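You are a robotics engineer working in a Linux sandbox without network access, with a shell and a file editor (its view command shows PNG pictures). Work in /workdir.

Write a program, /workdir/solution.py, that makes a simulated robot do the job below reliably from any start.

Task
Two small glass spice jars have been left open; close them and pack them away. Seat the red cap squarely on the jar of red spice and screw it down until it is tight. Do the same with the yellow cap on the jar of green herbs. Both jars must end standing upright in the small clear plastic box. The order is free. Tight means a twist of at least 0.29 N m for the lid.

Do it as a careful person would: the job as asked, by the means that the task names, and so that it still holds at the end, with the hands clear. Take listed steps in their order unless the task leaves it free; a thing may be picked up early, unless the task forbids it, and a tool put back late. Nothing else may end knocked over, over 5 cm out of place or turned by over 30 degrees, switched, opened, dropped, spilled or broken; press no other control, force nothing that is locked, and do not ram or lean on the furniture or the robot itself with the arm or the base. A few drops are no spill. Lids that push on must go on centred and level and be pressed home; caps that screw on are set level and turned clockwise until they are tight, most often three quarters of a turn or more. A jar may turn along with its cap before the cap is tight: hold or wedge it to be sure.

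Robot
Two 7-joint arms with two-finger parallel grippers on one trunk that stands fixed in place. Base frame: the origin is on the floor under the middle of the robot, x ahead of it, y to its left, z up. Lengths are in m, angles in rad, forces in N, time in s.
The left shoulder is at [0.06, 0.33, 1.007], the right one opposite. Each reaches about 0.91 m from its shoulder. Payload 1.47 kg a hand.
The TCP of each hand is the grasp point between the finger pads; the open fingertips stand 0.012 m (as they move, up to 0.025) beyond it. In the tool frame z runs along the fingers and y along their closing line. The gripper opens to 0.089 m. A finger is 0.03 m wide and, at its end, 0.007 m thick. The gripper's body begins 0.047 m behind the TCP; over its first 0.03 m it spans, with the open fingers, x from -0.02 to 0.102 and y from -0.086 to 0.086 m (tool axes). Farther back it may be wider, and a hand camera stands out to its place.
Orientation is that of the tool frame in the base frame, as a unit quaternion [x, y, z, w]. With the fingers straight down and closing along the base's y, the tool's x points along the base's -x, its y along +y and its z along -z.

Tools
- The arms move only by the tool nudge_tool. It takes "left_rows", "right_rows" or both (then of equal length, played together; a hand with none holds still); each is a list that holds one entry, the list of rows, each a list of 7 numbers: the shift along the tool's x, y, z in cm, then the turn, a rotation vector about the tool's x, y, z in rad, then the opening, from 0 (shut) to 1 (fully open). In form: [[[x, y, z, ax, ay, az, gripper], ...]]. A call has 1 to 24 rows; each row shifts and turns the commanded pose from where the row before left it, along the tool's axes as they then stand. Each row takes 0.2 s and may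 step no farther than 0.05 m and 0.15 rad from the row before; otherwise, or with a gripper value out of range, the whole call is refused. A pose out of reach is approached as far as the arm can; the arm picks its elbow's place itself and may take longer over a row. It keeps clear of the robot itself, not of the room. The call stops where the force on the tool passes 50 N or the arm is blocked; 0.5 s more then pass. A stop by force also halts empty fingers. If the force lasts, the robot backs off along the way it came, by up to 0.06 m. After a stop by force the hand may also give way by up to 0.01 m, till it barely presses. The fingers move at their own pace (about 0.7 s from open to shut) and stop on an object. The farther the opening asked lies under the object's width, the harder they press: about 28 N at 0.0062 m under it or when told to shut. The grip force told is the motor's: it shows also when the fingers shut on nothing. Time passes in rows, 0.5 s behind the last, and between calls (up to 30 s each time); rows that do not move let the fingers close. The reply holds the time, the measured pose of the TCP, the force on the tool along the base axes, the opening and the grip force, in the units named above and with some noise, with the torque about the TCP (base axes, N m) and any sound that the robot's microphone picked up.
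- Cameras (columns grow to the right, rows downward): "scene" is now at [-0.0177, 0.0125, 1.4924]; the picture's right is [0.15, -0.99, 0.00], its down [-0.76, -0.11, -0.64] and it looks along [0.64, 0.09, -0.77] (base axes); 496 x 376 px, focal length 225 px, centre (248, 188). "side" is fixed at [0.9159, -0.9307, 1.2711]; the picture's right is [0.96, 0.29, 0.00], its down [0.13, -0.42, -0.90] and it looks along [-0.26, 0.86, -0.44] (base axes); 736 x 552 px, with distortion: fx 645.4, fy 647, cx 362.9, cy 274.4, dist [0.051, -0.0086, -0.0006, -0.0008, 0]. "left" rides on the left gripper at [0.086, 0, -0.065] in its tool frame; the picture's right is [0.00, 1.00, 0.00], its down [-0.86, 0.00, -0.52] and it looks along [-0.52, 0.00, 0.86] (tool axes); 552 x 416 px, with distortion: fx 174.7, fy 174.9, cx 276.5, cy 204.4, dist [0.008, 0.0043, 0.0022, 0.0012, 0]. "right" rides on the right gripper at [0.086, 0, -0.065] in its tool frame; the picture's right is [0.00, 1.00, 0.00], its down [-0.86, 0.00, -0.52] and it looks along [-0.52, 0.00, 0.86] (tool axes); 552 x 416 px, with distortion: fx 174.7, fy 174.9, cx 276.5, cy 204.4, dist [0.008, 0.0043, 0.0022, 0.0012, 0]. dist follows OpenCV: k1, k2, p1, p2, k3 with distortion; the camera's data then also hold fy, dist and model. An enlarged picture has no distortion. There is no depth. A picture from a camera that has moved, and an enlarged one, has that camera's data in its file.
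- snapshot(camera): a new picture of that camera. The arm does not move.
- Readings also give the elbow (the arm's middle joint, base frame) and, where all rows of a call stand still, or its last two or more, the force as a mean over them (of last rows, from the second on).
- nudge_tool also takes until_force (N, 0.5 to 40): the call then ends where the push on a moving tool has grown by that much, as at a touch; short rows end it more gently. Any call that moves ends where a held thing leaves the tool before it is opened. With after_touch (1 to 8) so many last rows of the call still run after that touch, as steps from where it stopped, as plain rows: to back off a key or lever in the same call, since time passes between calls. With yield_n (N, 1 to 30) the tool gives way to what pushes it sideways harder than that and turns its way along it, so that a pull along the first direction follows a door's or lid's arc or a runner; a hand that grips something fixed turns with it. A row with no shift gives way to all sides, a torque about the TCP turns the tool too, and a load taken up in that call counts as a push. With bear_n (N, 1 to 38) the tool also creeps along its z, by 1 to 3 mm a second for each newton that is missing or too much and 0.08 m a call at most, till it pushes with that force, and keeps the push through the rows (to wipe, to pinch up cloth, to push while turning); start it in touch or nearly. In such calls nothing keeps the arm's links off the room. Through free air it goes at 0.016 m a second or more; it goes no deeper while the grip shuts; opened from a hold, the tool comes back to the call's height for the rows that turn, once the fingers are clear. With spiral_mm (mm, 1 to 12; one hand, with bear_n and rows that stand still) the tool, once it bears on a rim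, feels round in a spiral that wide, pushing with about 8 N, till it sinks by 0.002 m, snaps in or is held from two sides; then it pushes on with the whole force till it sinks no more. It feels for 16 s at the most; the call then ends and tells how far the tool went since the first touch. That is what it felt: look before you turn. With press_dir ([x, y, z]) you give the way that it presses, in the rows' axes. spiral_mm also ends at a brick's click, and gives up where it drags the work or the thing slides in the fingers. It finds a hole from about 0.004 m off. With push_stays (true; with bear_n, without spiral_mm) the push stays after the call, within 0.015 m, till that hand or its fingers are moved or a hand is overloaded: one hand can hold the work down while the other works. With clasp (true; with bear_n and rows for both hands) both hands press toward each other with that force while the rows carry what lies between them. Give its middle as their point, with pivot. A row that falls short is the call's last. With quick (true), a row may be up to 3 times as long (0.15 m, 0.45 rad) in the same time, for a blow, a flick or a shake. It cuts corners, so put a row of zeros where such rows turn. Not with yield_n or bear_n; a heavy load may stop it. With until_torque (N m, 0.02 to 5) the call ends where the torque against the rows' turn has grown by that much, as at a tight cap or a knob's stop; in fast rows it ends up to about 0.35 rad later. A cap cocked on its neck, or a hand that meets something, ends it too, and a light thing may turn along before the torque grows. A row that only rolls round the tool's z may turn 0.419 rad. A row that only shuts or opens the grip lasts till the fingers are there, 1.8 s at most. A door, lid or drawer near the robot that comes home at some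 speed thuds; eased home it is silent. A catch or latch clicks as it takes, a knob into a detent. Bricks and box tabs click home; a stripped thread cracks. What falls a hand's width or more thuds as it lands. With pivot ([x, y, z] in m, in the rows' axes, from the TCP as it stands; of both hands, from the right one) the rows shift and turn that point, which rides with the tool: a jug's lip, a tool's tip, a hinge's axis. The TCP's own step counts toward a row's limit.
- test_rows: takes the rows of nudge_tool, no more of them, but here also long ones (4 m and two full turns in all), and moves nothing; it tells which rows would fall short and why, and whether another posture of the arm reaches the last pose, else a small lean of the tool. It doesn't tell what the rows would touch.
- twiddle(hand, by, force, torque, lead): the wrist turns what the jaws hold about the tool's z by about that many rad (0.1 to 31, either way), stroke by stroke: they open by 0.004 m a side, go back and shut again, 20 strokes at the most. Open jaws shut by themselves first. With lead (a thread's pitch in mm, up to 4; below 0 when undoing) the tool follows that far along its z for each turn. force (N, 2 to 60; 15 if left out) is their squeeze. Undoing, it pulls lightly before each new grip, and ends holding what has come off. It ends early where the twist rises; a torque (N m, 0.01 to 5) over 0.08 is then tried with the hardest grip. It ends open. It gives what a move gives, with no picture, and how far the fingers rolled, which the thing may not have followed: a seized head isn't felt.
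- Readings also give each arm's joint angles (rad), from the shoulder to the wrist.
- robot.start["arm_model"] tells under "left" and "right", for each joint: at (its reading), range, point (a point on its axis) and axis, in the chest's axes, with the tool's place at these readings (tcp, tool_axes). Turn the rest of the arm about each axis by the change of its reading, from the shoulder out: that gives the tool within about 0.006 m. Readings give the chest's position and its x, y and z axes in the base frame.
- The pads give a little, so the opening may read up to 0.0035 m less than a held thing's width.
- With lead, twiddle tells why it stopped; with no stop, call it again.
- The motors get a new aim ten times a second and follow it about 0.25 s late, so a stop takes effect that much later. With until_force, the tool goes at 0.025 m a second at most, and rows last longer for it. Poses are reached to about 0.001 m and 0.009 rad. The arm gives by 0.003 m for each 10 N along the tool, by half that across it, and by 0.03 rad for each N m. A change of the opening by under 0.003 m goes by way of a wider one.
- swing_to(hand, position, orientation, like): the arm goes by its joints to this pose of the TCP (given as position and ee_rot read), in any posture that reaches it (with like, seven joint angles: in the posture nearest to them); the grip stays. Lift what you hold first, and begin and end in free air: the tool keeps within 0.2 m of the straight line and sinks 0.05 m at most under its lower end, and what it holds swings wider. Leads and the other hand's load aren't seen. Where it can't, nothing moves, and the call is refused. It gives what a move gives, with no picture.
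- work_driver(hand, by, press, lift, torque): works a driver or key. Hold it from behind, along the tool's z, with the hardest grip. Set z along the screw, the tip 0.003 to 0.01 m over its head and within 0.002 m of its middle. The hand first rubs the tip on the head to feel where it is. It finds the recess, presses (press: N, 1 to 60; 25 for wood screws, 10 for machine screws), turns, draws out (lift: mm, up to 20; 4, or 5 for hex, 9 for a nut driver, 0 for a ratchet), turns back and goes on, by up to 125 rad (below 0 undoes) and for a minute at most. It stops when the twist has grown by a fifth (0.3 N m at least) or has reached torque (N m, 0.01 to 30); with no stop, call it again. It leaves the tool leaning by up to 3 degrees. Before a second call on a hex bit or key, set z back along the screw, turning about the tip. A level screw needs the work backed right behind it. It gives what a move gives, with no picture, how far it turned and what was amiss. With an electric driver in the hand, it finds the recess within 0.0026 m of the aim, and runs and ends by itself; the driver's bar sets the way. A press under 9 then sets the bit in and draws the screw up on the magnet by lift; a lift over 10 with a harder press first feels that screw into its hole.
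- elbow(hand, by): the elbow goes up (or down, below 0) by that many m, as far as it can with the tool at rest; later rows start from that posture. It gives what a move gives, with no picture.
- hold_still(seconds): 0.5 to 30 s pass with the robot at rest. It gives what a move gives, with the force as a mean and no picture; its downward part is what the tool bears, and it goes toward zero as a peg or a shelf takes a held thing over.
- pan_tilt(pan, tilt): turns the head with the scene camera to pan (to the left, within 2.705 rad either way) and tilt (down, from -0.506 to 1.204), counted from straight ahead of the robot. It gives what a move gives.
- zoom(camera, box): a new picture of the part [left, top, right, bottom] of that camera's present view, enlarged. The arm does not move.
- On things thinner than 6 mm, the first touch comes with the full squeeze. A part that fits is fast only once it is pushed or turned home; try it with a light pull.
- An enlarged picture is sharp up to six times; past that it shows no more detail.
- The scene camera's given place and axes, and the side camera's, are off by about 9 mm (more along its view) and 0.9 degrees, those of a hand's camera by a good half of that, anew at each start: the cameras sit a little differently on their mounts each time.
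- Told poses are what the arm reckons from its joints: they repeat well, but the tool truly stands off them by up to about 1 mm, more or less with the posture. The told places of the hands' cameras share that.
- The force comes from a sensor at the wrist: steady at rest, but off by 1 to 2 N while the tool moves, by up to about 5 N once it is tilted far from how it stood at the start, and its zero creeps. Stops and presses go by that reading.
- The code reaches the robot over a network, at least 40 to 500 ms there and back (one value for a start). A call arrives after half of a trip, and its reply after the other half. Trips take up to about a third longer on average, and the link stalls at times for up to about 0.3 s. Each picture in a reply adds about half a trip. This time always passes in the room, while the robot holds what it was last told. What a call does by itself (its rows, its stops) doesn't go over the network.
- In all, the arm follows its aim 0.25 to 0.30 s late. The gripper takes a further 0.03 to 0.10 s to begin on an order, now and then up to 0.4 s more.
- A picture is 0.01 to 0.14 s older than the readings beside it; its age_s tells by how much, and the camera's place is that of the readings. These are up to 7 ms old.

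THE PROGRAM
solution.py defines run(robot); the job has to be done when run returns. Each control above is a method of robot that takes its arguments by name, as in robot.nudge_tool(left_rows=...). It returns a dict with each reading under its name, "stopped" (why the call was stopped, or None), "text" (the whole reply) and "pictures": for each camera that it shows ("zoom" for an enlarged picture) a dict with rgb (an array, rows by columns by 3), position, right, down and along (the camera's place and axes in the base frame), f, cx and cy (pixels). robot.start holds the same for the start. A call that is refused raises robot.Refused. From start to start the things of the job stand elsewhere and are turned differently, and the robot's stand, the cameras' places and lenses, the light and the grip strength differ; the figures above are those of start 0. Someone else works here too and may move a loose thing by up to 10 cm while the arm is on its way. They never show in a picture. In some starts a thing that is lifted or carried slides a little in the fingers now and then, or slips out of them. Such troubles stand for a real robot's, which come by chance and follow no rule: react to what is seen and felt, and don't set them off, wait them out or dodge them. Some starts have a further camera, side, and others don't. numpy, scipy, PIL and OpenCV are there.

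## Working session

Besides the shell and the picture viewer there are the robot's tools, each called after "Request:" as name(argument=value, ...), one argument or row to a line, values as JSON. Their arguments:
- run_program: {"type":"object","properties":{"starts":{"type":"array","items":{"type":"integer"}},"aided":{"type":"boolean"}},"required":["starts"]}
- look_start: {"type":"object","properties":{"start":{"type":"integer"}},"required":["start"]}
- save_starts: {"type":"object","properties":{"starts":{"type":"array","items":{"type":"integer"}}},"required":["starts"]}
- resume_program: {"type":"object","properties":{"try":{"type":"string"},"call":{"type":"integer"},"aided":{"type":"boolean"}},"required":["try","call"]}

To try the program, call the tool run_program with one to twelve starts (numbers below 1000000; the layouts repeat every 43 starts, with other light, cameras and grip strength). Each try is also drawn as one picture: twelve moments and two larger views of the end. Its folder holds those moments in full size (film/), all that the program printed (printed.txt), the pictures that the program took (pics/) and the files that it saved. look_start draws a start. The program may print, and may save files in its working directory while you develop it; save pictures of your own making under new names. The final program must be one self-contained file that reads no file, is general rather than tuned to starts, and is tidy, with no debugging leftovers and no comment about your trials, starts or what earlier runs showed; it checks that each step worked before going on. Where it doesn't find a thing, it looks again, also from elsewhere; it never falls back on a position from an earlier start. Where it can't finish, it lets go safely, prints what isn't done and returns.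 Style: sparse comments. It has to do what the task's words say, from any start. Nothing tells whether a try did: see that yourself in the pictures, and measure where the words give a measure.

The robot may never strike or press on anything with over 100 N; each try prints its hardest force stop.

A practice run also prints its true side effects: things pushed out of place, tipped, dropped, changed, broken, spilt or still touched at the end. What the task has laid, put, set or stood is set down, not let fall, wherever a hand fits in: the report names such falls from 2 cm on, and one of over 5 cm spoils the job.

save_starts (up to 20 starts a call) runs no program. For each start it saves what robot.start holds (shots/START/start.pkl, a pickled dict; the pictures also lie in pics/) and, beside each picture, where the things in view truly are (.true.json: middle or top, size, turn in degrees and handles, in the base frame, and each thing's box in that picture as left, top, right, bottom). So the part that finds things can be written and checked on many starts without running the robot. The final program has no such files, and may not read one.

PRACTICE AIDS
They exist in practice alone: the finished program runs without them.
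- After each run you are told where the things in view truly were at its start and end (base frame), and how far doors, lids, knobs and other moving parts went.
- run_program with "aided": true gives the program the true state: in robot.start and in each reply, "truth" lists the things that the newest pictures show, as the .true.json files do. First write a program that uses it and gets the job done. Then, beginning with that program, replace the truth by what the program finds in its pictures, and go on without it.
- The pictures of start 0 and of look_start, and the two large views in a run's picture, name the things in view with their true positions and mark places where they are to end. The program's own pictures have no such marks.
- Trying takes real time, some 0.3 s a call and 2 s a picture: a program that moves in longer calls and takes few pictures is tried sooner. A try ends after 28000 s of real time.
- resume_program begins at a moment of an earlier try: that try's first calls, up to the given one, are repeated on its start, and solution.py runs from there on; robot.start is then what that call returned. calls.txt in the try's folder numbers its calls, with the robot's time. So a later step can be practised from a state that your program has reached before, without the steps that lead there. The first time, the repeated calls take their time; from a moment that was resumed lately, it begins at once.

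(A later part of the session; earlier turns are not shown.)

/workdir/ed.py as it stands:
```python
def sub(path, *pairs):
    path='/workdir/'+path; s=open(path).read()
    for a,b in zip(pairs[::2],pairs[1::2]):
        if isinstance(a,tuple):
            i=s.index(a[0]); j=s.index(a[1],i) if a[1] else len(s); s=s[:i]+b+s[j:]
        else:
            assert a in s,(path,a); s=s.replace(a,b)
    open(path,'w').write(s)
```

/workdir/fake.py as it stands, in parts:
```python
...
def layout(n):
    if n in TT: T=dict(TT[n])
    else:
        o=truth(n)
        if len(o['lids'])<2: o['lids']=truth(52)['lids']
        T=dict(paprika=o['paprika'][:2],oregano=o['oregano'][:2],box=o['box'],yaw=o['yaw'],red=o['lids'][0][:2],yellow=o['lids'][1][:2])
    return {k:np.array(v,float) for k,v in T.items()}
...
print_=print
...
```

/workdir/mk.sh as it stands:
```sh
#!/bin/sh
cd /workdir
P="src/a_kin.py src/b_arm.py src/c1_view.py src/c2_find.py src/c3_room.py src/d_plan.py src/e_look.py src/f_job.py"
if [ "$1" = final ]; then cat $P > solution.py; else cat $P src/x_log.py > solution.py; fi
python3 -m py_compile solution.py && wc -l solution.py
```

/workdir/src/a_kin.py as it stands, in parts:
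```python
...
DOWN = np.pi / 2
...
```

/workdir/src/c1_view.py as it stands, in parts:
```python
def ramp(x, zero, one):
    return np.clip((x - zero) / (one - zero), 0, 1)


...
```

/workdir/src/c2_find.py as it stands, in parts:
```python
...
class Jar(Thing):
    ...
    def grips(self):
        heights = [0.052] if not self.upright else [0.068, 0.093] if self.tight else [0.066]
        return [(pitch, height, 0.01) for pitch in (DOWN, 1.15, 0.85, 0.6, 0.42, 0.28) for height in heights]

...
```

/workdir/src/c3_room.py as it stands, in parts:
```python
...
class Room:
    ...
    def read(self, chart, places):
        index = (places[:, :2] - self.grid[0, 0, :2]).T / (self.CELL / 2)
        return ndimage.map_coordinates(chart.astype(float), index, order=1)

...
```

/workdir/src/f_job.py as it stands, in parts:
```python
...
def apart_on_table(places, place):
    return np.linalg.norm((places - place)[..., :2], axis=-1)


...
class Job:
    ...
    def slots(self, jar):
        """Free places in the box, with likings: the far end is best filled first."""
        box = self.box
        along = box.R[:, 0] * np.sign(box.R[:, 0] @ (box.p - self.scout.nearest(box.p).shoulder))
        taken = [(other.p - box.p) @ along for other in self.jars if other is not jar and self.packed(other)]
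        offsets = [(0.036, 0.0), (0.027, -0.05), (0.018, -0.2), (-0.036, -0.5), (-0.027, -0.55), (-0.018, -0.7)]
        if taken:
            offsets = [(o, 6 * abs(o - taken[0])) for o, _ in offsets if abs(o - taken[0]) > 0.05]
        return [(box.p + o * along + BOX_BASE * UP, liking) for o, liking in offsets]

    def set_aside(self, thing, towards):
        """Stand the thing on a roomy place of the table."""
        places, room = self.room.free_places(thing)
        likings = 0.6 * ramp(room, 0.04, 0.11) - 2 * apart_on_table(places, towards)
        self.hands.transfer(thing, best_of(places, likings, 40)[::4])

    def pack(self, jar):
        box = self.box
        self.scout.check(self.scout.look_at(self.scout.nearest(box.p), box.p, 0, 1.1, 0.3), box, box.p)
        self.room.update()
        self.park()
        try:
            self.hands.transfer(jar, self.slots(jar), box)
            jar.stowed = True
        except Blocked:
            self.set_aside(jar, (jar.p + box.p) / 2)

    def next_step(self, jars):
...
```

```bash
cd /workdir && python3 - <<'E'
from ed import sub
sub('src/c2_find.py',
'''        return [(pitch, height, 0.01) for pitch in (DOWN, 1.15, 0.85, 0.6, 0.42, 0.28) for height in heights]''',
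'''        grips = [(pitch, height, 0.01) for pitch in (DOWN, 1.15, 0.85, 0.6, 0.42, 0.28) for height in heights]
        return grips + [(0.46, heights[-1], 0.015)]''')
sub('src/f_job.py',
('''        offsets = [(0.036, 0.0)''','''        return [(box.p + o'''),
'''        offsets = [(0.036, 0.0), (0.027, -0.05), (0.018, -0.15), (0.011, -0.3)] + [(-0.036, -0.5)] * (jar.setbacks > 2)
        if taken:
            offsets = [(o, 6 * abs(o - taken[0])) for o in (-0.039, -0.035, -0.027, -0.018, 0.018, 0.027, 0.035, 0.039)
                       if abs(o - taken[0]) > (0.047 if abs(o) < 0.039 else 0.044)]
            offsets = [(o, liking - 0.08 * (abs(o) > 0.036)) for o, liking in offsets]
''',
'''        likings = 0.6 * ramp(room, 0.04, 0.11) - 2 * apart_on_table(places, towards)
''','''        likings = 0.6 * ramp(room, 0.04, 0.11) - 2 * apart_on_table(places, towards)
        likings -= thing.upright * (apart_on_table(places, thing.p) < 0.07)
''',
'''        except Blocked:
            self.set_aside(jar''','''        except Blocked:
            jar.setbacks += 1
            self.set_aside(jar''')
E
OMP_NUM_THREADS=1 timeout 560 python3 fake.py - 0 33; ./mk.sh; python3 - <<'E'
exec(open('/workdir/fake.py').read().split("if __name__")[0])
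print_([(n,round(min(np.linalg.norm(layout(n)['box']-np.array([0.06,s])) for s in (0.33,-0.33)),2)) for n in range(43)])
E
cut -c1-170 fake_all.txt
```

```text
 0  spi:l10(1.00) red:r90(1.00) spi:r34h99>60cm^2(0.90) | her:r10(0.53) yel:l90(0.46) her:r49h101>65cm^2(0.73) | 59s
33  her:r10(1.00) yel:l90(0.99) her:r34h99>56cm^2(0.38) | spi:l66h75>16cm^2(1.00) spi:l10(1.00) red:r90(1.00) spi:r49h76>41cm^2(0.24) | 83s
1734 solution.py
[(0, np.float64(0.86)), (1, np.float64(0.47)), (2, np.float64(0.62)), (3, np.float64(0.71)), (4, np.float64(0.81)), (5, np.float64(0.57)), (6, np.float64(0.69)), (7, np.float64(0.73)), (8, np.float64(0.74)), (9, np.float64(0.83)), (10, np.float64(0.75)), (11, np.float64(0.76)), (12, np.float64(0.79)), (13, np.float64(0.66)), (14, np.float64(0.71)), (15, np.float64(0.82)), (16, np.float64(0.75)), (17, np.float64(0.79)), (18, np.float64(0.53)), (19, np.float64(0.73)), (20, np.float64(0.55)), (21, np.float64(0.84)), (22, np.float64(0.61)), (23, np.float64(0.73)), (24, np.float64(0.77)), (25, np.float64(0.24)), (26, np.float64(0.79)), (27, np.float64(0.55)), (28, np.float64(0.78)), (29, np.float64(0.69)), (30, np.float64(0.78)), (31, np.float64(0.74)), (32, np.float64(0.78)), (33, np.float64(0.88)), (34, np.float64(0.69)), (35, np.float64(0.83)), (36, np.float64(0.76)), (37, np.float64(0.74)), (38, np.float64(0.8)), (39, np.float64(0.85)), (40, np.float64(0.68)), (41, np.float64(0.71)), (42, np.float64(0.74))]
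 0  spi:l10(1.00) red:r90(1.00) spi:r34h99>60cm^2(0.90) | her:r10(0.53) yel:l90(0.40) her:r49h101>65cm^2(0.67) | 70s
 1  her:l10(0.64) yel:r90(0.53) her:r90h103>38cm^2(0.97) | spi:l10(1.00) red:r90(0.51) spi:r90h103>26cm^2(0.63) | 41s
 2  spi:l10(0.67) red:r90(0.74) spi:r66h102>54cm^2(0.77) | yel:l90h26>13cm^2(0.98) her:l10(0.91) yel:r90(1.00) her:r90h103>50cm^2(0.65) | 82s
 3  her:r10(0.82) yel:l90(0.67) her:r66h77>28cm^5(0.61) | red:l66h31>24cm^2(0.60) spi:r90h76>4cm^2(0.58) spi:l10(1.00) red:r90(0.72) spi:r66h102>19cm^2(0.67) | 63s
 4  her:r10(1.00) yel:l90(1.00) her:r49h76>45cm^2(0.62) | spi:l10(0.70) red:r90(0.65) spi:r66h102>30cm^2(0.40) | 41s
 5  yel:l66h31>16cm^2(0.63) her:l10(0.89) yel:r90(1.00) her:r90h103>50cm^5(0.95) | spi:l10(0.91) red:r90(0.83) spi:r90h103>44cm^2(0.67) | 104s
 6  spi:l10(1.00) red:r90(0.81) spi:r66h102>27cm^2(0.97) | her:r10(0.90) yel:l90(0.46) her:l66h102>34cm^2(0.65) | 127s
 7  her:r10(1.00) yel:l90(1.00) her:r66h102>40cm^2(0.92) | spi:r10(1.00) red:l90(1.00) spi:r66h102>33cm^2(0.76) | 57s
 8  her:r10(0.69) yel:l90(0.89) her:r66h102>42cm^13(0.99) | spi:l10(1.00) red:r90(0.45) spi:r66h102>27cm^2(0.65) | 108s
 9  spi:l10(1.00) red:r90(0.71) spi:r49h101>49cm^2(0.81) | yel:l90h26>14cm^2(0.79) her:r10(1.00) yel:l90(0.88) her:r49h101>60cm^2(0.65) | 102s
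10  red:l66h31>34cm^9(0.97) spi:r10(0.97) red:l90(0.64) spi:r66h77>39cm^2(0.58) | yel:l66h31>11cm^2(0.59) her:r10(1.00) yel:l90(0.96) her:r66h102>46cm^2(0.67) | 123s
11  spi:l10(0.77) red:r90(1.00) spi:r66h102>34cm^2(0.93) | her:r10(1.00) yel:l90(0.99) her:r66h102>39cm^2(0.77) | 57s
12  spi:l10(0.98) red:r90(0.96) spi:r66h77>40cm^2(0.45) | her:r10(0.85) yel:l90(0.60) her:r66h102>50cm^2(0.56) | 86s
13  her:r10(1.00) yel:l90(0.77) her:r66h77>44cm^2(0.58) | spi:r10(1.00) red:l90(0.91) spi:r66h102>26cm^2(0.64) | 75s
14  spi:l10(1.00) red:r90(0.89) spi:r66h102>31cm^2(0.95) | her:r10(1.00) yel:l90(1.00) her:r66h102>35cm^2(0.67) | 79s
15  her:l10(1.00) yel:r90(0.87) her:r49h101>50cm^2(0.73) | spi:l66h75>12cm^2(1.00) spi:l10(1.00) red:r90(0.88) spi:r66h102>36cm^2(0.77) | 88s
16  spi:l10(1.00) red:r90(1.00) spi:r66h102>43cm^2(0.92) | yel:l90h26>19cm^2(0.81) her:l10(0.61) yel:r90(1.00) her:r66h102>66cm^2(0.77) | 89s
17  her:l10(1.00) yel:r90(0.70) her:r49h101>45cm^2(0.97) | spi:l66h75>10cm^2(0.99) spi:r10(1.00) red:l90(0.98) spi:r66h102>37cm^2(0.65) | 75s
18  spi:l10(0.82) red:r90(0.90) spi:r90h103>40cm^2(0.97) | her:r10(1.00) yel:l90(0.56) her:r90h103>49cm^2(0.48) | 56s
19  spi:l10(0.47) red:r90(0.44) spi:r66h77>33cm^2(0.59) | her:l10(0.70) yel:r90(0.77) her:r66h102>44cm^2(0.66) | 47s
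20  spi:l66h75>12cm^2(0.57) spi:l10(0.81) red:r90(0.85) spi:r90h103>44cm^2(0.96) | her:r90h76>12cm^2(0.67) yel:r32h28>32cm^2(0.37) her:l10(1.00) yel:r90(1.00) her:r90h103
21  spi:l10(1.00) red:r90(0.98) spi:r34h99>47cm^2(0.76) | her:r10(1.00) yel:l90(0.56) her:r66h102>51cm^2(0.41) | 79s
22  spi:l10(0.79) red:r90(1.00) spi:r90h103>45cm^2(0.97) | yel:r90h26>9cm^2(0.92) her:l10(0.60) yel:r90(1.00) her:r90h103>64cm^2(0.66) | 52s
23  spi:l10(0.63) red:r90(0.53) spi:r66h77>18cm^2(0.85) | her:r10(1.00) yel:l90(0.88) her:r66h102>41cm^2(0.35) | 42s
24  spi:r10(0.62) red:l90(0.64) spi:r66h102>42cm^2(0.97) | her:r10(1.00) yel:l90(0.51) her:r49h101>44cm^2(0.61) | 45s
25  spi:l90h76>11cm^2(1.00) her:l90h76>7cm^2(1.00) her:r10(0.89) yel:l90(0.61) her:r90h103>51cm^5(0.69) | red:r90h26>35cm^2(0.68) spi:l10(0.75) red:r90(0.68) spi:r90h103>
26  spi:l10(1.00) red:r90(0.87) spi:r49h76>43cm^2(0.62) | yel:l66h31>13cm^2(0.52) her:r10(1.00) yel:l90(0.67) her:r66h102>56cm^2(0.65) | 72s
27  spi:l10(1.00) red:r90(0.99) spi:r90h103>29cm^2(0.97) | her:r10(1.00) yel:l90(1.00) her:r66h102>51cm^2(0.65) | 48s
28  spi:r10(0.89) red:l90(0.70) spi:r66h77>37cm^2(0.54) | her:r10(1.00) yel:l90(0.88) her:r66h102>49cm^2(0.65) | 30s
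29  her:r10(0.94) yel:l90(0.69) her:r66h102>40cm^2(0.92) | spi:l10(1.00) red:r90(0.74) spi:r66h102>26cm^2(0.68) | 40s
30  spi:l10(0.99) red:r90(1.00) spi:r49h76>35cm^2(0.54) | her:r10(1.00) yel:l90(0.87) her:r66h102>42cm^2(0.65) | 47s
31  spi:l10(1.00) red:r90(0.88) spi:r66h102>35cm^2(0.97) | her:r10(1.00) yel:l90(0.88) her:r66h102>43cm^2(0.65) | 43s
32  spi:l10(1.00) red:r90(0.88) spi:r66h102>33cm^2(0.92) | yel:l66h31>16cm^2(0.52) her:l10(0.92) yel:r90(0.99) her:r49h101>55cm^2(0.69) | 89s
33  her:r10(1.00) yel:l90(0.88) her:r49h101>51cm^2(0.78) | spi:l66h75>16cm^2(1.00) spi:l10(1.00) red:r90(1.00) ('Trying again: there is no way to move the jar of spice.',
34  her:r10(0.95) yel:l90(1.00) her:r66h102>39cm^2(0.93) | spi:l10(1.00) red:r90(0.73) spi:r66h102>22cm^2(0.77) | 64s
35  spi:l10(1.00) red:r90(1.00) spi:r49h101>46cm^2(0.88) | her:r10(0.62) yel:l90(0.50) her:r66h102>56cm^2(0.47) | 52s
36  her:r10(1.00) yel:l90(1.00) her:r66h102>35cm^2(0.97) | spi:l66h75>13cm^2(1.00) spi:l10(1.00) red:r90(1.00) spi:r66h102>32cm^2(0.65) | 59s
37  spi:l10(1.00) red:r90(0.99) spi:r66h102>33cm^2(0.97) | her:r10(1.00) yel:l90(0.88) her:r66h102>46cm^2(0.63) | 50s
38  spi:l10(1.00) red:r90(0.68) spi:r49h76>45cm^2(0.50) | her:r10(1.00) yel:l90(0.88) her:r66h102>47cm^2(0.67) | 61s
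39  her:l10(1.00) yel:r90(0.78) her:r49h76>45cm^2(0.62) | spi:l10(0.75) red:r90(0.59) spi:r34h99>37cm^2(0.39) | 63s
40  spi:l10(1.00) red:r90(0.95) spi:r66h102>26cm^2(0.97) | her:r10(0.77) yel:l90(0.67) her:r66h102>53cm^2(0.65) | 69s
41  spi:l10(1.00) red:r90(0.94) spi:r66h102>31cm^2(0.92) | her:r10(1.00) yel:l90(0.40) her:r66h102>46cm^2(0.77) | 53s
42  spi:l10(1.00) red:r90(0.72) spi:r66h102>40cm^2(0.79) | yel:r90h26>15cm^2(0.44) her:r10(1.00) yel:l90(0.63) her:r66h102>62cm^2(0.76) | 58s
```

```bash
cd /workdir && ./mk.sh && wc -l solution.py src/*.py && cat src/x_log.py && ls
```

```text
1734 solution.py
  1734 solution.py
   153 src/a_kin.py
   144 src/b_arm.py
   170 src/c1_view.py
   297 src/c2_find.py
   100 src/c3_room.py
   150 src/d_plan.py
   112 src/e_look.py
   509 src/f_job.py
    39 src/x_base.py
    21 src/x_exp.py
    99 src/x_log.py
    42 src/x_probe.py
    57 src/x_sv.py
  3627 total


# ---- development logging ----
import time, traceback, pickle
np.set_printoptions(precision=1, suppress=True, linewidth=200)
import os, resource
LIMIT = 1000
def wall():
    open('w', 'w').write('x'); return os.stat('w').st_mtime
DEV = dict(wall={}, n=0, truth=[], link=None, snaps=[])
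def say(*a):
    with open('log.txt', 'a') as f: _print(f"[{DEV['link'].last['t']:4.0f} #{DEV['n']} s{len(DEV['snaps']) - 1}]", *a, file=f)
_print = print
def print(*a): say('PRINT', *a); _print(*a)
_call = Link.call
def call(self, name, **k):
    DEV['link'] = self
    if self.last['t'] > LIMIT: raise RuntimeError('dev time limit')
    w0, t0 = wall(), self.last['t']
    try: r = _call(self, name, **k); e = DEV['wall'].setdefault(name, np.zeros(3)); e += [1, wall() - w0, self.last['t'] - t0]
    except Failed as e:
        say('REFUSED', name, e, [round(x, 2) for x in self.last[k['hand'] + '_joint angles']] if 'like' in k else '', [round(x, 2) for x in k.get('like', [])], k.get('hand')); raise
    DEV['n'] += 1
    if r.get('truth'): DEV['truth'] = r['truth']
    if name == 'snapshot':
        arms = DEV['job'].arms
        DEV['snaps'].append(dict(t=self.last['t'], side=k['camera'], pic=r['pictures'][k['camera']], truth=r.get('truth'), tag=None,
            state={a.side: (a.q, a.width, a.p, a.R, a.mount, a.cast) for a in arms}, level=DEV['job'].room.level))
    if name == 'swing_to' and np.abs(np.array(k['like']) - r[k['hand'] + '_joint angles']).max() > 0.3:
        say('POSTURE', k['hand'], [round(x, 2) for x in k['like']], [round(x, 2) for x in r[k['hand'] + '_joint angles']])
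    extra = [l for l in r['text'].split('\n') if l and not any(l.startswith(x) for x in ('t:', 'left_', 'right_', 'chest', 'head', 'truth', 'stops so far')) and 'allow a turn' not in l and 'changed by as much' not in l and 'torque grew' not in l and 'it sank' not in l and name != 'snapshot']
    if extra: say('   text', name, [e[:170] for e in extra])
    return r
Link.call = call
def true_of(thing, near):
    key = {'jar of spice': 'paprika', 'jar of herbs': 'oregano', 'box': 'food box'}.get(thing.name, 'lid')
    c = [t for t in DEV['truth'] if t['name'].startswith(key) and 'centre' in t]
    c.sort(key=lambda t: np.linalg.norm(np.array(t['centre']) - near))
    return c[0] if c else None
def err(thing, p, R=np.eye(3)):
    t = true_of(thing, p) if p is not None else None
    if t is None: return '-'
    if isinstance(thing, Box): return f"{(p - t['centre'])[:2] * 1000} yaw {(np.degrees(bearing(R[:, 0])) - t['yaw'] + 90) % 180 - 90:.1f}"
    h = CAP_H if isinstance(thing, Cap) else JAR_H
    return f"{(p + R[:, 2] * h / 2 - t['centre']) * 1000} tilt {t['tilt']}/{np.degrees(np.arccos(min(R[2, 2], 1))):.0f}"
_likeness = likeness
def likeness(*a):
    r = _likeness(*a); DEV['fit'] = r; return r
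_adopt = Thing.adopt
def adopt(self, fit, *a):
    DEV['fit'] = fit; return _adopt(self, fit, *a)
Thing.adopt = adopt
def wrap_(cls, name, after=None, before=None):
    f = getattr(cls, name)
    def g(self, *a, **k):
        t = time.process_time()
        if before: before(self, *a, **k)
        r = f(self, *a, **k)
        if after:
            m = after(self, r, *a, **k)
            if m: say(name, m, f'({time.process_time() - t:.0f}s)' if time.process_time() - t > 4 else '')
        return r
    setattr(cls, name, g)
def tag(*a): DEV['snaps'][-1]['tag'] = a
wrap_(Thing, 'confirm', lambda s, r, v, room: f"{s.name} {'' if r else 'FALSE '}{DEV['fit']:.2f} {err(s, s.p, s.R)}", lambda s, v, room: tag('confirm', s.name, getattr(s, 'capped', False), s.p))
wrap_(Thing, 'strayed', lambda s, r, v, room: r and f"{s.name} {err(s, s.p, s.R)}")
wrap_(Thing, 'find', lambda s, r, v, room, *a: type(s) is not Jar and f"{s.name} {'' if r else 'FALSE '}{DEV['fit']:.2f} {err(s, s.p, s.R)}")
wrap_(Jar, 'find', lambda s, r, v, room, *a: f"{s.name}{'*' * int(s.capped)} {'' if r else 'FALSE '}{DEV['fit']:.2f} {err(s, s.p, s.R)}")
wrap_(Jar, 'mouth', lambda s, r, v: (DEV.update(mouth=r), f"{err(s, r - JAR_H * UP)} body {(r - JAR_H * UP - s.p) * 1000}")[1], lambda s, v: tag('mouth', s.name, s.p))
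wrap_(Load, 'refit', lambda s, r, arm, v: f"{s.thing.name} {DEV['fit']:.2f} d {(s.p - DEV['lp']) * 1000} err {DEV['e0']} -> {err(s.thing, *s.pose(*arm.here))}",
      lambda s, arm, v: (DEV.update(lp=s.p, e0=err(s.thing, *s.pose(*arm.here))), tag('refit', s.thing.name, arm.side, s.p, s.R)))
def _take(s, r, arm, th, *a):
    R = r.poses[2][1]; m = f"{th.name} {arm.side} pitch {np.degrees(np.arcsin(np.clip(-R[2, 2], -1, 1))):.0f} z {(arm.p[2] - s.room.level) * 1000:.0f}"
    if hasattr(r, 'goal'): m += f" move {apart_on_table(r.goal[0], th.p) * 100:.0f}cm lift {(r.poses[3][0][2] - r.poses[2][0][2]) * 100:.0f}"
    return m + f" ease {r.ease:.2f} w {arm.width} F {arm.reading('gripper_force')} force {arm.reading('force')}"
wrap_(Hands, 'take', _take)
wrap_(Capping, 'seat', lambda s, r, c, jar, m: f"z {(c.p[2] - jar.p[2] - CAP_GRIP) * 1000:.1f} force {c.reading('force')} err {err(jar, jar.p)}")
wrap_(Arm, 'lower', lambda s, r, *a: f"{r} z {(s.p[2] - DEV['job'].room.level) * 1000:.1f}")
TW = []
def _tw(s, r): TW.append(f"{np.degrees(bearing(s.R[:, 0])):.0f}:{r:.2f}" + (f"/{np.linalg.norm(s.reading('force')[:2]):.0f}N" if np.linalg.norm(s.reading('force')[:2]) > 5 else ''))
wrap_(Arm, 'twist', _tw)
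def _screwed(s, r, c, jar, az):
    m = f"turned {jar.turned:.2f} z {(c.p[2] - jar.p[2] - CAP_GRIP) * 1000:.1f} " + ' '.join(TW)
    return m
wrap_(Capping, 'screw', _screwed, before=lambda *a: TW.clear())
wrap_(Scout, 'survey', lambda s, r: f"level {s.room.level:.4f}")
wrap_(Scout, 'look_at', lambda s, r, arm, *a: '' if r else f'{arm.side} FAILED {a}')
_init = Job.__init__
def init(self, robot):
    _init(self, robot); DEV['job'] = self; DEV['link'] = self.scout.link
Job.__init__ = init
_run = run
def run(robot):
    try:
        _run(robot)
    except Exception:
        say('ABORT', traceback.format_exc(limit=-3)); _print(traceback.format_exc(limit=0))
    say('cpu', round(time.process_time()), 'MB', resource.getrusage(0).ru_maxrss // 1000, {k: v.round().astype(int).tolist() for k, v in DEV['wall'].items()})
    pickle.dump(DEV['snaps'], open('snaps.pkl', 'wb'))
T.pkl
__pycache__
cache.pkl
dev.py
ed.py
fake.py
fake_all.txt
geo.py
lay.py
lay2.py
load.txt
mk.sh
mont.py
mouths.pkl
pics
pm.py
runs
shots
sn.py
solution.py
src
src_v1
start0
t1.py
t10.py
t11.py
t12.py
t13.py
t14.py
t15.py
t16.py
t17.py
t18.py
t19.py
t2.py
t20.py
t21.py
t22.py
t23.py
t24.py
t25.py
t26.py
t3.py
t4.py
t5.py
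t6.py
t7.py
t8.py
t9.py
tab.py
v
```

```bash
cd /workdir && cat src/f_job.py
```

```text
HOLD = 0.175, 0.0474, 0.009
CAP_GRIP, HOVER, SEATED, STROKE = 0.0265, 0.139, 0.088, 0.6
TIGHT, ENOUGH, LEAST_TURN = 0.38, 0.33, 3.5
WIDE, LOOSE = 0.066, 0.053
SKIM, OVER_RIM = 0.016, BOX_H + 0.025


def way_in(p, R):
    """Three poses that lead to this one."""
    level = np.hypot(*R[:2, 2])
    steps = (0.08 + 0.02 * level, 0.07 + 0.04 * level), (0.055, 0.01 * level), (0, 0)
    return [(p - back * R[:, 2] + up * UP, R) for back, up in steps]


def gripping(foot, axes, pitch, height, depth):
    """The way in, from behind the thing's x axis, to a grip on it."""
    R = axes @ facing(0, pitch)
    return way_in(foot + height * axes[:, 2] - depth * R[:, 2], R)


def over(place, height, azimuth):
    return place + height * UP, facing(azimuth, DOWN)


def apart_on_table(places, place):
    return np.linalg.norm((places - place)[..., :2], axis=-1)


def best_of(places, likings, count):
    return [(places[i], likings[i]) for i in np.argsort(-likings)[:count]]


class Hands:
    """Takes things, carries them and sets them down."""

    def __init__(self, arms, scout):
        self.arms, self.scout, self.planner = arms, scout, scout.planner

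    room = property(lambda self: self.scout.room)

    def take(self, arm, thing, plans, opening):
        """Go in along a plan's first three poses, looking on the way, and grip."""
        p0, R0 = thing.p, thing.R

        def adapted(p, R):
            return thing.p + thing.R @ R0.T @ (p - p0), thing.R @ R0.T @ R

        self.scout.focus = thing.p
        arm.grip(opening)
        plan = self.planner.travel(arm, plans)
        for pose in plan.poses[1:3]:
            self.scout.check([self.scout.view(arm)], thing, p0)
            arm.move(*adapted(*pose), step=0.012, until_force=8)
        arm.shut_on(thing)
        thing.p = thing.p - arm.R[:, 1] * ((thing.middle - arm.p) @ arm.R[:, 1])
        return plan

    def lift(self, arm, thing, height):
        arm.load, thing.p = Load(thing, arm.here, (thing.p, thing.R)), None
        arm.load.trail = [arm.here]
        self.carry(arm, [(arm.p + height * UP, arm.R)])

    def carry(self, arm, poses):
        """The trail leads back to the last place where the load was just over the table."""
        for p, R in poses:
            try:
                arm.move(p, R, step=0.015)
            finally:
                self.scout.focus = np.append(arm.p[:2], self.room.level)
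            if not arm.holds():
                raise Failed(f"the {arm.load.thing.name} slipped out of the {arm.side} hand")
            low = arm.load.bottom(p, R) < self.room.level + SKIM + 0.006
            arm.load.trail = arm.load.trail * int(not low) + [(p, R)]

    def feel_slide(self, arm):
        """Dip a load that skims the table: if it touches early, it has slid in the fingers."""
        gap = arm.load.bottom(*arm.here) - self.room.level
        if gap < SKIM + 0.006 and arm.lower(gap - 0.006):
            raise Failed(f"the {arm.load.thing.name} has slid in the {arm.side} hand")

    def set_down(self, arm, floor):
        """Lower the load until it rests, at about that height, and let go of it."""
        def gap():
            return arm.load.bottom(*arm.here) - floor

        thing = arm.load.thing
        touched = gap() > 0.02 and arm.towards(arm.p - (gap() - 0.015) * UP, step=0.004, until_force=4)
        if not (touched or arm.lower(gap() + 0.012)) or not arm.holds() or gap() > 0.025:
            raise Failed(f"the {thing.name} did not come to rest where it should")
        arm.load = None
        self.withdraw(arm)

    def withdraw(self, arm):
        if arm.holds():
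            arm.grip(arm.width + 0.011)
        for pose in way_in(*arm.here)[1::-1]:
            arm.move(*pose, step=0.012)

    def let_go(self, arm):
        """Take any load back the way it came, set it down, and get the hand clear of the table."""
        if arm.load:
            while arm.load.trail and arm.holds():
                p, R = arm.load.trail.pop()
                if arm.towards(p, R, step=0.012, until_force=3 if p[2] < arm.p[2] - 0.005 else None):
                    break
            else:
                if arm.holds():
                    arm.lower(0.15)
            arm.load, self.scout.focus = None, np.append(arm.p[:2], self.room.level)
        if arm.holds() or arm.p[2] < self.room.level + 0.14:
            try:
                self.withdraw(arm)
            except Failed:
                arm.towards(arm.p + 0.1 * UP, step=0.01, until_force=10)

    def routes(self, load, start, goal, clear):
        """Ways for the load from one pose to another: low at first, then up to the clear height, over and down."""
        away = (start[0] - goal[0]) * [1, 1, 0]
        far = np.linalg.norm(away)
        vias = [goal[0] + min(near, 0.8 * far) * heading(bearing(away) + swerve)
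                for near, swerve in ((0.11, 0), (0.15, 0), (0.2, 0), (0.12, 0.7), (0.12, -0.7), (0.22, 0.7), (0.22, -0.7))]
        for via in [via for via in vias if self.room.inland(via)] + [goal[0] + away]:
            for low in (SKIM, 0.045, OVER_RIM, CLOSED_H + 0.025):
                high = max(low, clear)
                feet = (start[0] + low * UP, start[1]), (via + low * UP, goal[1]), (via + high * UP, goal[1]), (goal[0] + high * UP, goal[1])
                lengths = apart_on_table(start[0], via), apart_on_table(goal[0], via)
                yield [load.tool(*foot) for foot in feet], -(2 + 6 * lengths[0]) * low - 6 * lengths[1] * high - 0.3 * (sum(lengths) - far)

    def ways(self, arm, thing, grip, targets, clear):
        """Plans for this arm and grip, with the thing's pose at the end of each."""
        wide, loose = (hand_balls(WIDE), (thing,)), (hand_balls(2 * thing.radius + 0.01), (thing,))
        half_steps = np.arange(24) * np.pi / 12
        tilt = np.pi / 2 if thing.tilt > 2 else 0.0
        X = lattice([0], [0], half_steps, [tilt])
        rests = [(foot, axes @ turn(roll * UP)) for foot, axes in zip(*thing.poses(X, 0)) for roll in {0, 2 * tilt}]
        goals = [(place + foot, axes) for place, _ in targets for foot, axes in rests]
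        likings = np.repeat([liking for _, liking in targets], len(rests))
        likings -= likings.max()
        ends = by_path(self.planner.plans(arm, [gripping(*goal, *grip) for goal in goals], [loose] * 3, likings))[:6]
        if not ends:
            return []
        starts = [(thing.p, thing.R @ turn(roll * UP)) for roll in half_steps]
        paths, likes, endings = [], [], []
        for first, *_ in by_path(self.planner.plans(arm, [gripping(*start, *grip) for start in starts], [wide] * 3))[:8]:
            load = Load(thing, first.poses[2], starts[first.index])
            laden = np.vstack([hand_balls(2 * thing.radius), load.balls()]), (thing,)
            for last, *_ in ends:
                spin = np.linalg.norm(turn_of(first.poses[2][1].T @ last.poses[2][1]))
                for route, liking in self.routes(load, starts[first.index], goals[last.index], clear):
                    paths.append(first.poses + route + last.poses[::-1])
                    likes.append(liking + likings[last.index] - 0.06 * spin)
                    endings.append(last.index)
        if not paths:
            return []
        plans = self.planner.plans(arm, paths, [wide] * 3 + [loose] + [laden] * 3 + [loose] * 3, likes)
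        for plan in plans:
            plan.goal, plan.merit = goals[endings[plan.index]], min(plan.ease, 0.6) + likes[plan.index]
        return plans

    def transfer_plans(self, thing, targets, clear):
        """An arm, and its ways to move a thing to one of the targets, which are places with likings."""
        options = []
        for rank, grip in enumerate(thing.grips()):
            for arm in self.arms:
                plans = self.ways(arm, thing, grip, targets, clear)
                options += [(plans[0].merit - 0.01 * rank, arm, plans)] if plans else []
            if options and max(options, key=first_of)[0] > 0.33 - 0.03 * rank:
                break
        if not options:
            raise Blocked(f"there is no way to move the {thing.name}")
        return max(options, key=first_of)[1:]

    def transfer(self, thing, targets, into=None):
        """Move a thing to one of the targets, on the table or in the box."""
        thing.moves += 1
        arm, plans = self.transfer_plans(thing, targets, OVER_RIM if into else SKIM)
        plan = self.take(arm, thing, plans, WIDE)
        (foot, axes), seen = plan.goal, into and into.p
        self.lift(arm, thing, plan.poses[3][0][2] - plan.poses[2][0][2])
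        self.carry(arm, plan.poses[4:5])
        if into:
            self.feel_slide(arm)
        for pose in plan.poses[5:7]:
            self.carry(arm, [pose])
            if into:
                self.scout.check([self.scout.view(arm)], into, seen)
        if into and np.linalg.norm(into.p - seen) > 0.005:
            foot = foot + into.p - seen
        held = arm.load.pose(*arm.here)
        self.carry(arm, [arm.load.tool([*foot[:2], held[0][2]], held[1])])
        self.set_down(arm, self.room.floor(thing, foot[None])[0])
        thing.p, thing.R = foot, turn(bearing(axes[:, 2]) * UP) @ turn([0, np.arccos(np.clip(axes[2, 2], -1, 1)), 0])
        self.scout.check([self.scout.view(arm)], thing, foot)
        self.room.update()


class Capping:
    """One hand holds a jar on the table from the side, the other sets the cap on and screws it down."""

    def __init__(self, hands):
        self.hands, self.scout, self.planner = hands, hands.scout, hands.planner

    room = property(lambda self: self.scout.room)

    def plans(self, capper, jar, place, azimuth, fetch, other=None):
        """Ways to work over the jar at that place, if need be after fetching the cap."""
        cap = jar.cap
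        work = [over(place, HOVER, azimuth)] + [over(place, SEATED + CAP_GRIP, azimuth + a) for a in (0, -STROKE, STROKE, 0)]
        work.append(over(place, 0.19, azimuth))
        loose = [(hand_balls(LOOSE), (jar, cap))] * 6
        if not fetch:
            return self.planner.plans(capper, [work[-1:] + work], loose[:1] + loose, other=other)
        paths, liking = [], []
        for pick, side, height in lattice(COMPASS, [0, -0.8, 0.8, -1.6, 1.6], [CAP_GRIP + SKIM, HOVER, 0.19]):
            beside = place + 0.09 * heading(azimuth + side)
            if not self.room.inland(beside):
                beside = cap.p
            paths.append(way_in(*over(cap.p, CAP_GRIP, pick)) + [
                over(cap.p, height, pick), over(beside, height, azimuth), over(beside, max(height, HOVER), azimuth), *work])
            liking.append(-2 * height - 0.03 * abs(wrap(pick - azimuth)) - np.linalg.norm(beside - cap.p))
        wide, shut = (hand_balls(WIDE), (cap,)), (hand_balls(2 * CAP_R), (cap,))
        load = Load(cap, over(cap.p, CAP_GRIP, 0), (cap.p, cap.R))
        laden = np.vstack([shut[0], load.balls()]), (cap,)
        return self.planner.plans(capper, paths, [wide] * 3 + [shut, laden, laden] + loose, liking, other)

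    def holds(self, jar, targets, fetch):
        """Ways to hold the jar at one of the targets so that the other hand can cap it: ease, holder, plans, place."""
        hands, options = [(hand_balls(OPEN), (jar,) if fetch else (jar, jar.cap))] * 3, []
        for holder in self.hands.arms:
            capper = holder.other
            if fetch and apart_on_table(jar.cap.p, capper.shoulder) > 0.72:
                continue
            choices = [(place, azimuth, liking - ramp(apart_on_table(place, capper.shoulder), 0.665, 0.72))
                       for place, liking in targets if apart_on_table(place, capper.shoulder) < 0.72
                       for azimuth in bearing(place - holder.shoulder) + np.linspace(-2, 2, 21)]
            paths = [gripping(place, turn(azimuth * UP), *HOLD) for place, azimuth, _ in choices]
            for plans in by_path(self.planner.plans(holder, paths, hands, [choice[2] for choice in choices]))[:4]:
                place, azimuth, liking = choices[plans[0].index]
                cappings = self.plans(capper, jar, place, azimuth, fetch, holder.shape(plans[0].postures[2], hand_balls(2 * JAR_R)))
                if cappings:
                    ease = min(plans[0].ease, cappings[0].ease, 0.6)
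                    options.append((ease + 0.5 * liking, ease, holder, plans, place))
                    if ease == 0.6:
                        break
        return [option[1:] for option in sorted(options, key=first_of, reverse=True)]

    def stations(self, jar):
        """Roomy places for the jar, with likings."""
        places, room = self.room.free_places(jar)
        shift = apart_on_table(places, jar.p)
        likings = 0.4 * ramp(room, 0.04, 0.11) - 2 * shift
        return best_of(places[shift > 0.025], likings[shift > 0.025], 120)

    def cap_places(self, jar, holder, plan):
        """Places from which the cap is easy to fetch while the jar is held so."""
        places, room = self.room.free_places(jar.cap)
        centres, radii = holder.shape(plan.postures[2], hand_balls(OPEN))
        gap = (apart_on_table(places[:, None], centres) - radii).min(1)
        likings = (ramp(gap, 0.02, 0.12) + 0.4 * ramp(room, 0.04, 0.1) - apart_on_table(places, jar.cap.p)
                   - 2 * apart_on_table(places, jar.p) - 2 * ramp(apart_on_table(places, holder.other.shoulder), 0.65, 0.72))
        return best_of(places, likings, 6)

    def next_step(self, jars):
        """The jar to go on with, and the step: to cap it, or first to move its cap or itself to where there is room."""
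        def cap_it(jar):
            for ease, holder, plans, _ in self.holds(jar, [(jar.p, 0)], not jar.capped)[:1]:
                yield ease, lambda: self.close(jar, holder, plans)

        def move_cap(jar):
            for ease, holder, plans, _ in [] if jar.capped else self.holds(jar, [(jar.p, 0)], False)[:1]:
                yield ease - 0.17 * (1 + jar.cap.moves), lambda: self.hands.transfer(jar.cap, self.cap_places(jar, holder, plans[0]))

        def move_jar(jar):
            for ease, _, _, place in self.holds(jar, self.stations(jar), False)[:1]:
                yield ease - 0.22 * (1 + jar.moves), lambda: self.hands.transfer(jar, [(place, 0)])

        options = []
        for way, enough in ((cap_it, 0.43), (move_cap, 0.38), (move_jar, 0.38)):
            for jar in jars:
                options += [(merit - 0.1 * jar.setbacks, merit, jar, step) for merit, step in way(jar)]
                if options and max(options, key=first_of)[0] > enough - 1e-6:
                    return max(options, key=first_of)[2:]
        if not options:
            raise Blocked("there is no room to cap a jar")
        return max(options, key=first_of)[2:]

    def close(self, jar, holder, plans):
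        capper, hands = holder.other, self.hands
        hands.take(holder, jar, plans, OPEN)
        azimuth = bearing(holder.R[:, 2])
        mouth = jar.mouth(self.scout.close_up(holder))
        jar.p = mouth - JAR_H * UP
        plans = self.plans(capper, jar, jar.p, azimuth, not jar.capped)
        if jar.capped:
            capper.grip(LOOSE)
            self.planner.travel(capper, plans)
            capper.move(*over(jar.p, SEATED + CAP_GRIP, azimuth), step=0.01, until_force=8)
        else:
            plan = hands.take(capper, jar.cap, plans, WIDE)
            hands.lift(capper, jar.cap, plan.poses[3][0][2] - plan.poses[2][0][2])
            hands.carry(capper, plan.poses[4:7])
            self.seat(capper, jar, mouth)
        self.screw(capper, jar, azimuth)
        capper.grip(WIDE)
        capper.move(*over(jar.p, 0.19, azimuth))
        self.scout.park(capper)
        hands.withdraw(holder)

    def seat(self, capper, jar, mouth):
        """Line the cap up with the jar's mouth in the holder's view, and feel it on."""
        load = capper.load

        def sunk():
            return mouth[2] - load.pose(*capper.here)[0][2]

        for shift, width in ((0, 5), (0.004, 5), (-0.004, 5), (0, 8)):
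            load.refit(capper, [self.scout.close_up(arm) for arm in self.hands.arms])
            aim = mouth + shift * capper.R[:, 0] + 0.005 * UP
            capper.move(*load.tool(aim, load.pose(*capper.here)[1]), step=0.005, until_force=5)
            if not capper.lower(0.026, 2.5):
                raise Failed(f"the {jar.cap.name} did not meet the jar")
            if sunk() < 0.007:
                capper.follow([capper.here] * 2, bear_n=6, spiral_mm=width)
            if not capper.holds():
                raise Failed(f"the {jar.cap.name} slipped out of the {capper.side} hand")
            if sunk() > 0.007:
                foot = capper.p + capper.R @ (load.p * [1, 0, 1])
                jar.p, jar.turned, capper.load = np.append(foot[:2], jar.p[2]), 0.0, None
                return jar.wear_cap(True)
            capper.move(capper.p + (sunk() + 0.01) * UP)
        raise Failed(f"the {jar.cap.name} does not go on")

    def wind(self, arm, axis, angle, **options):
        """Turn the hand clockwise about the vertical through the axis."""
        p, R = arm.here
        n = int(abs(angle) / 0.1) + 1
        spins = [turn(-angle * k / n * UP) for k in range(1, n + 1)]
        return arm.follow([(axis + spin @ (p - axis), spin @ R) for spin in spins], **options)

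    def regrip(self, capper, jar, azimuth):
        """Take the cap anew, which lets a loose one settle level; gives the torque that the empty hand reads."""
        capper.grip(LOOSE)
        capper.move(*over(jar.p, SEATED + CAP_GRIP, azimuth))
        rest = capper.twist()
        capper.shut_on(jar.cap)
        return rest

    def screw(self, capper, jar, azimuth):
        def left_to_turn():
            return wrap(bearing(capper.R[:, 0]) - azimuth) + STROKE

        for _ in range(10):
            rest = self.regrip(capper, jar, azimuth + STROKE)
            before = left_to_turn()
            self.wind(capper, jar.p, before, bear_n=5, until_torque=0.12)
            twist, firm = capper.twist() - rest, 0
            while twist < TIGHT and firm < 6 and left_to_turn() > 0.02:
                self.wind(capper, jar.p, np.clip(0.5 * (TIGHT - twist), 0.025, min(0.1, left_to_turn())))
                twist = capper.twist() - rest
                firm += twist > ENOUGH
            jar.turned += before - left_to_turn()
            if twist >= TIGHT or firm > 2:
                jar.tight = jar.turned > LEAST_TURN
                if jar.tight:
                    return
                self.unscrew(capper, jar, azimuth)
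        raise Failed(f"the {jar.cap.name} does not get tight")

    def unscrew(self, capper, jar, azimuth):
        """A cap that binds too early sits cocked: turn it all the way back."""
        while jar.turned > -0.3:
            self.regrip(capper, jar, azimuth - STROKE)
            self.wind(capper, jar.p, -2 * STROKE)
            jar.turned -= 2 * STROKE
        jar.turned = 0.0


class Job:
    def __init__(self, robot):
        link = Link(robot)
        self.arms = left, right = Arm(link, "left"), Arm(link, "right")
        left.other, right.other = right, left
        self.jars, self.box = [Jar("spice", Cap("red")), Jar("herbs", Cap("yellow"))], Box()
        self.scout = Scout(link, self.arms, [self.box, *(jar.cap for jar in self.jars), *self.jars])
        self.hands = Hands(self.arms, self.scout)
        self.capping = Capping(self.hands)

    room = property(lambda self: self.scout.room)

    def packed(self, jar):
        return jar.p is not None and self.box.p is not None and jar.upright and self.box.covers(jar.p, -0.015)

    def done(self, jar):
        return jar.tight and jar.stowed and self.packed(jar)

    def needs(self, jar):
        return [self.box, jar] + [jar.cap] * (not jar.capped)

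    def park(self):
        for arm in sorted(self.arms, key=lambda arm: -arm.p[2]):
            self.scout.park(arm)

    def slots(self, jar):
        """Free places in the box, with likings: the far end is best filled first."""
        box = self.box
        along = box.R[:, 0] * np.sign(box.R[:, 0] @ (box.p - self.scout.nearest(box.p).shoulder))
        taken = [(other.p - box.p) @ along for other in self.jars if other is not jar and self.packed(other)]
        offsets = [(0.036, 0.0), (0.027, -0.05), (0.018, -0.15), (0.011, -0.3)] + [(-0.036, -0.5)] * (jar.setbacks > 2)
        if taken:
            offsets = [(o, 6 * abs(o - taken[0])) for o in (-0.039, -0.035, -0.027, -0.018, 0.018, 0.027, 0.035, 0.039)
                       if abs(o - taken[0]) > (0.047 if abs(o) < 0.039 else 0.044)]
            offsets = [(o, liking - 0.08 * (abs(o) > 0.036)) for o, liking in offsets]
        return [(box.p + o * along + BOX_BASE * UP, liking) for o, liking in offsets]

    def set_aside(self, thing, towards):
        """Stand the thing on a roomy place of the table."""
        places, room = self.room.free_places(thing)
        likings = 0.6 * ramp(room, 0.04, 0.11) - 2 * apart_on_table(places, towards)
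        likings -= thing.upright * (apart_on_table(places, thing.p) < 0.07)
        self.hands.transfer(thing, best_of(places, likings, 40)[::4])

    def pack(self, jar):
        box = self.box
        self.scout.check(self.scout.look_at(self.scout.nearest(box.p), box.p, 0, 1.1, 0.3), box, box.p)
        self.room.update()
        self.park()
        try:
            self.hands.transfer(jar, self.slots(jar), box)
            jar.stowed = True
        except Blocked:
            jar.setbacks += 1
            self.set_aside(jar, (jar.p + box.p) / 2)

    def next_step(self, jars):
        for jar in jars:
            for thing in self.needs(jar):
                if not thing.upright:
                    return jar, lambda: self.set_aside(thing, thing.middle)
        for jar in jars:
            if jar.tight:
                return jar, lambda: self.pack(jar)
        return self.capping.next_step(jars)

    def review(self):
        """Look from two sides whether the packed jars still stand in the box."""
        box, arm = self.box, self.scout.nearest(self.box.p)
        views = self.scout.look_at(arm, box.p, 0.5, 1.1, 0.3) + self.scout.look_at(arm, box.p, -0.5, 1.1, 0.3)
        for thing in [box] + [jar for jar in self.jars if self.packed(jar)]:
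            self.scout.check(views, thing, thing.p)

    def free_hands(self):
        for arm in sorted(self.arms, key=lambda arm: -arm.p[2]):
            self.hands.let_go(arm)
        self.park()

    def missing(self):
        return [thing for jar in self.jars for thing in self.needs(jar) if thing.p is None]

    def advance(self):
        """Do the next step; tell whether there was one left."""
        self.park()
        jars = [jar for jar in self.jars if not self.done(jar) and jar.setbacks < 6
                and all(thing.p is not None for thing in self.needs(jar))]
        if jars:
            jar, step = self.next_step(jars)
            jar.setbacks += 1
            step()
            jar.setbacks -= 1
        elif self.missing():
            raise Failed(f"the {self.missing()[0].name} is nowhere to be seen")
        else:
            self.review()
        return bool(jars)

    def work(self):
        self.scout.survey()
        troubles, unsure = 0, bool(self.missing())
        for _ in range(40):
            try:
                if unsure:
                    self.free_hands()
                    self.scout.seek(self.missing())
                    unsure = False
                if not self.advance():
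                    return
            except Failed as why:
                troubles, unsure = troubles + 1, True
                if troubles > 10:
                    raise
                print(f"Looking again: {why}.")

    def report(self):
        for jar in self.jars:
            if not jar.tight:
                print(f"Not done: the {jar.cap.name} is not tight on the {jar.name}.")
            if not self.packed(jar):
                print(f"Not done: the {jar.name} does not stand in the box.")


def run(robot):
    job = Job(robot)
    for stage in (job.work, job.free_hands):
        try:
            stage()
        except Failed as why:
            print(f"Stopping: {why}.")
    job.report()
```

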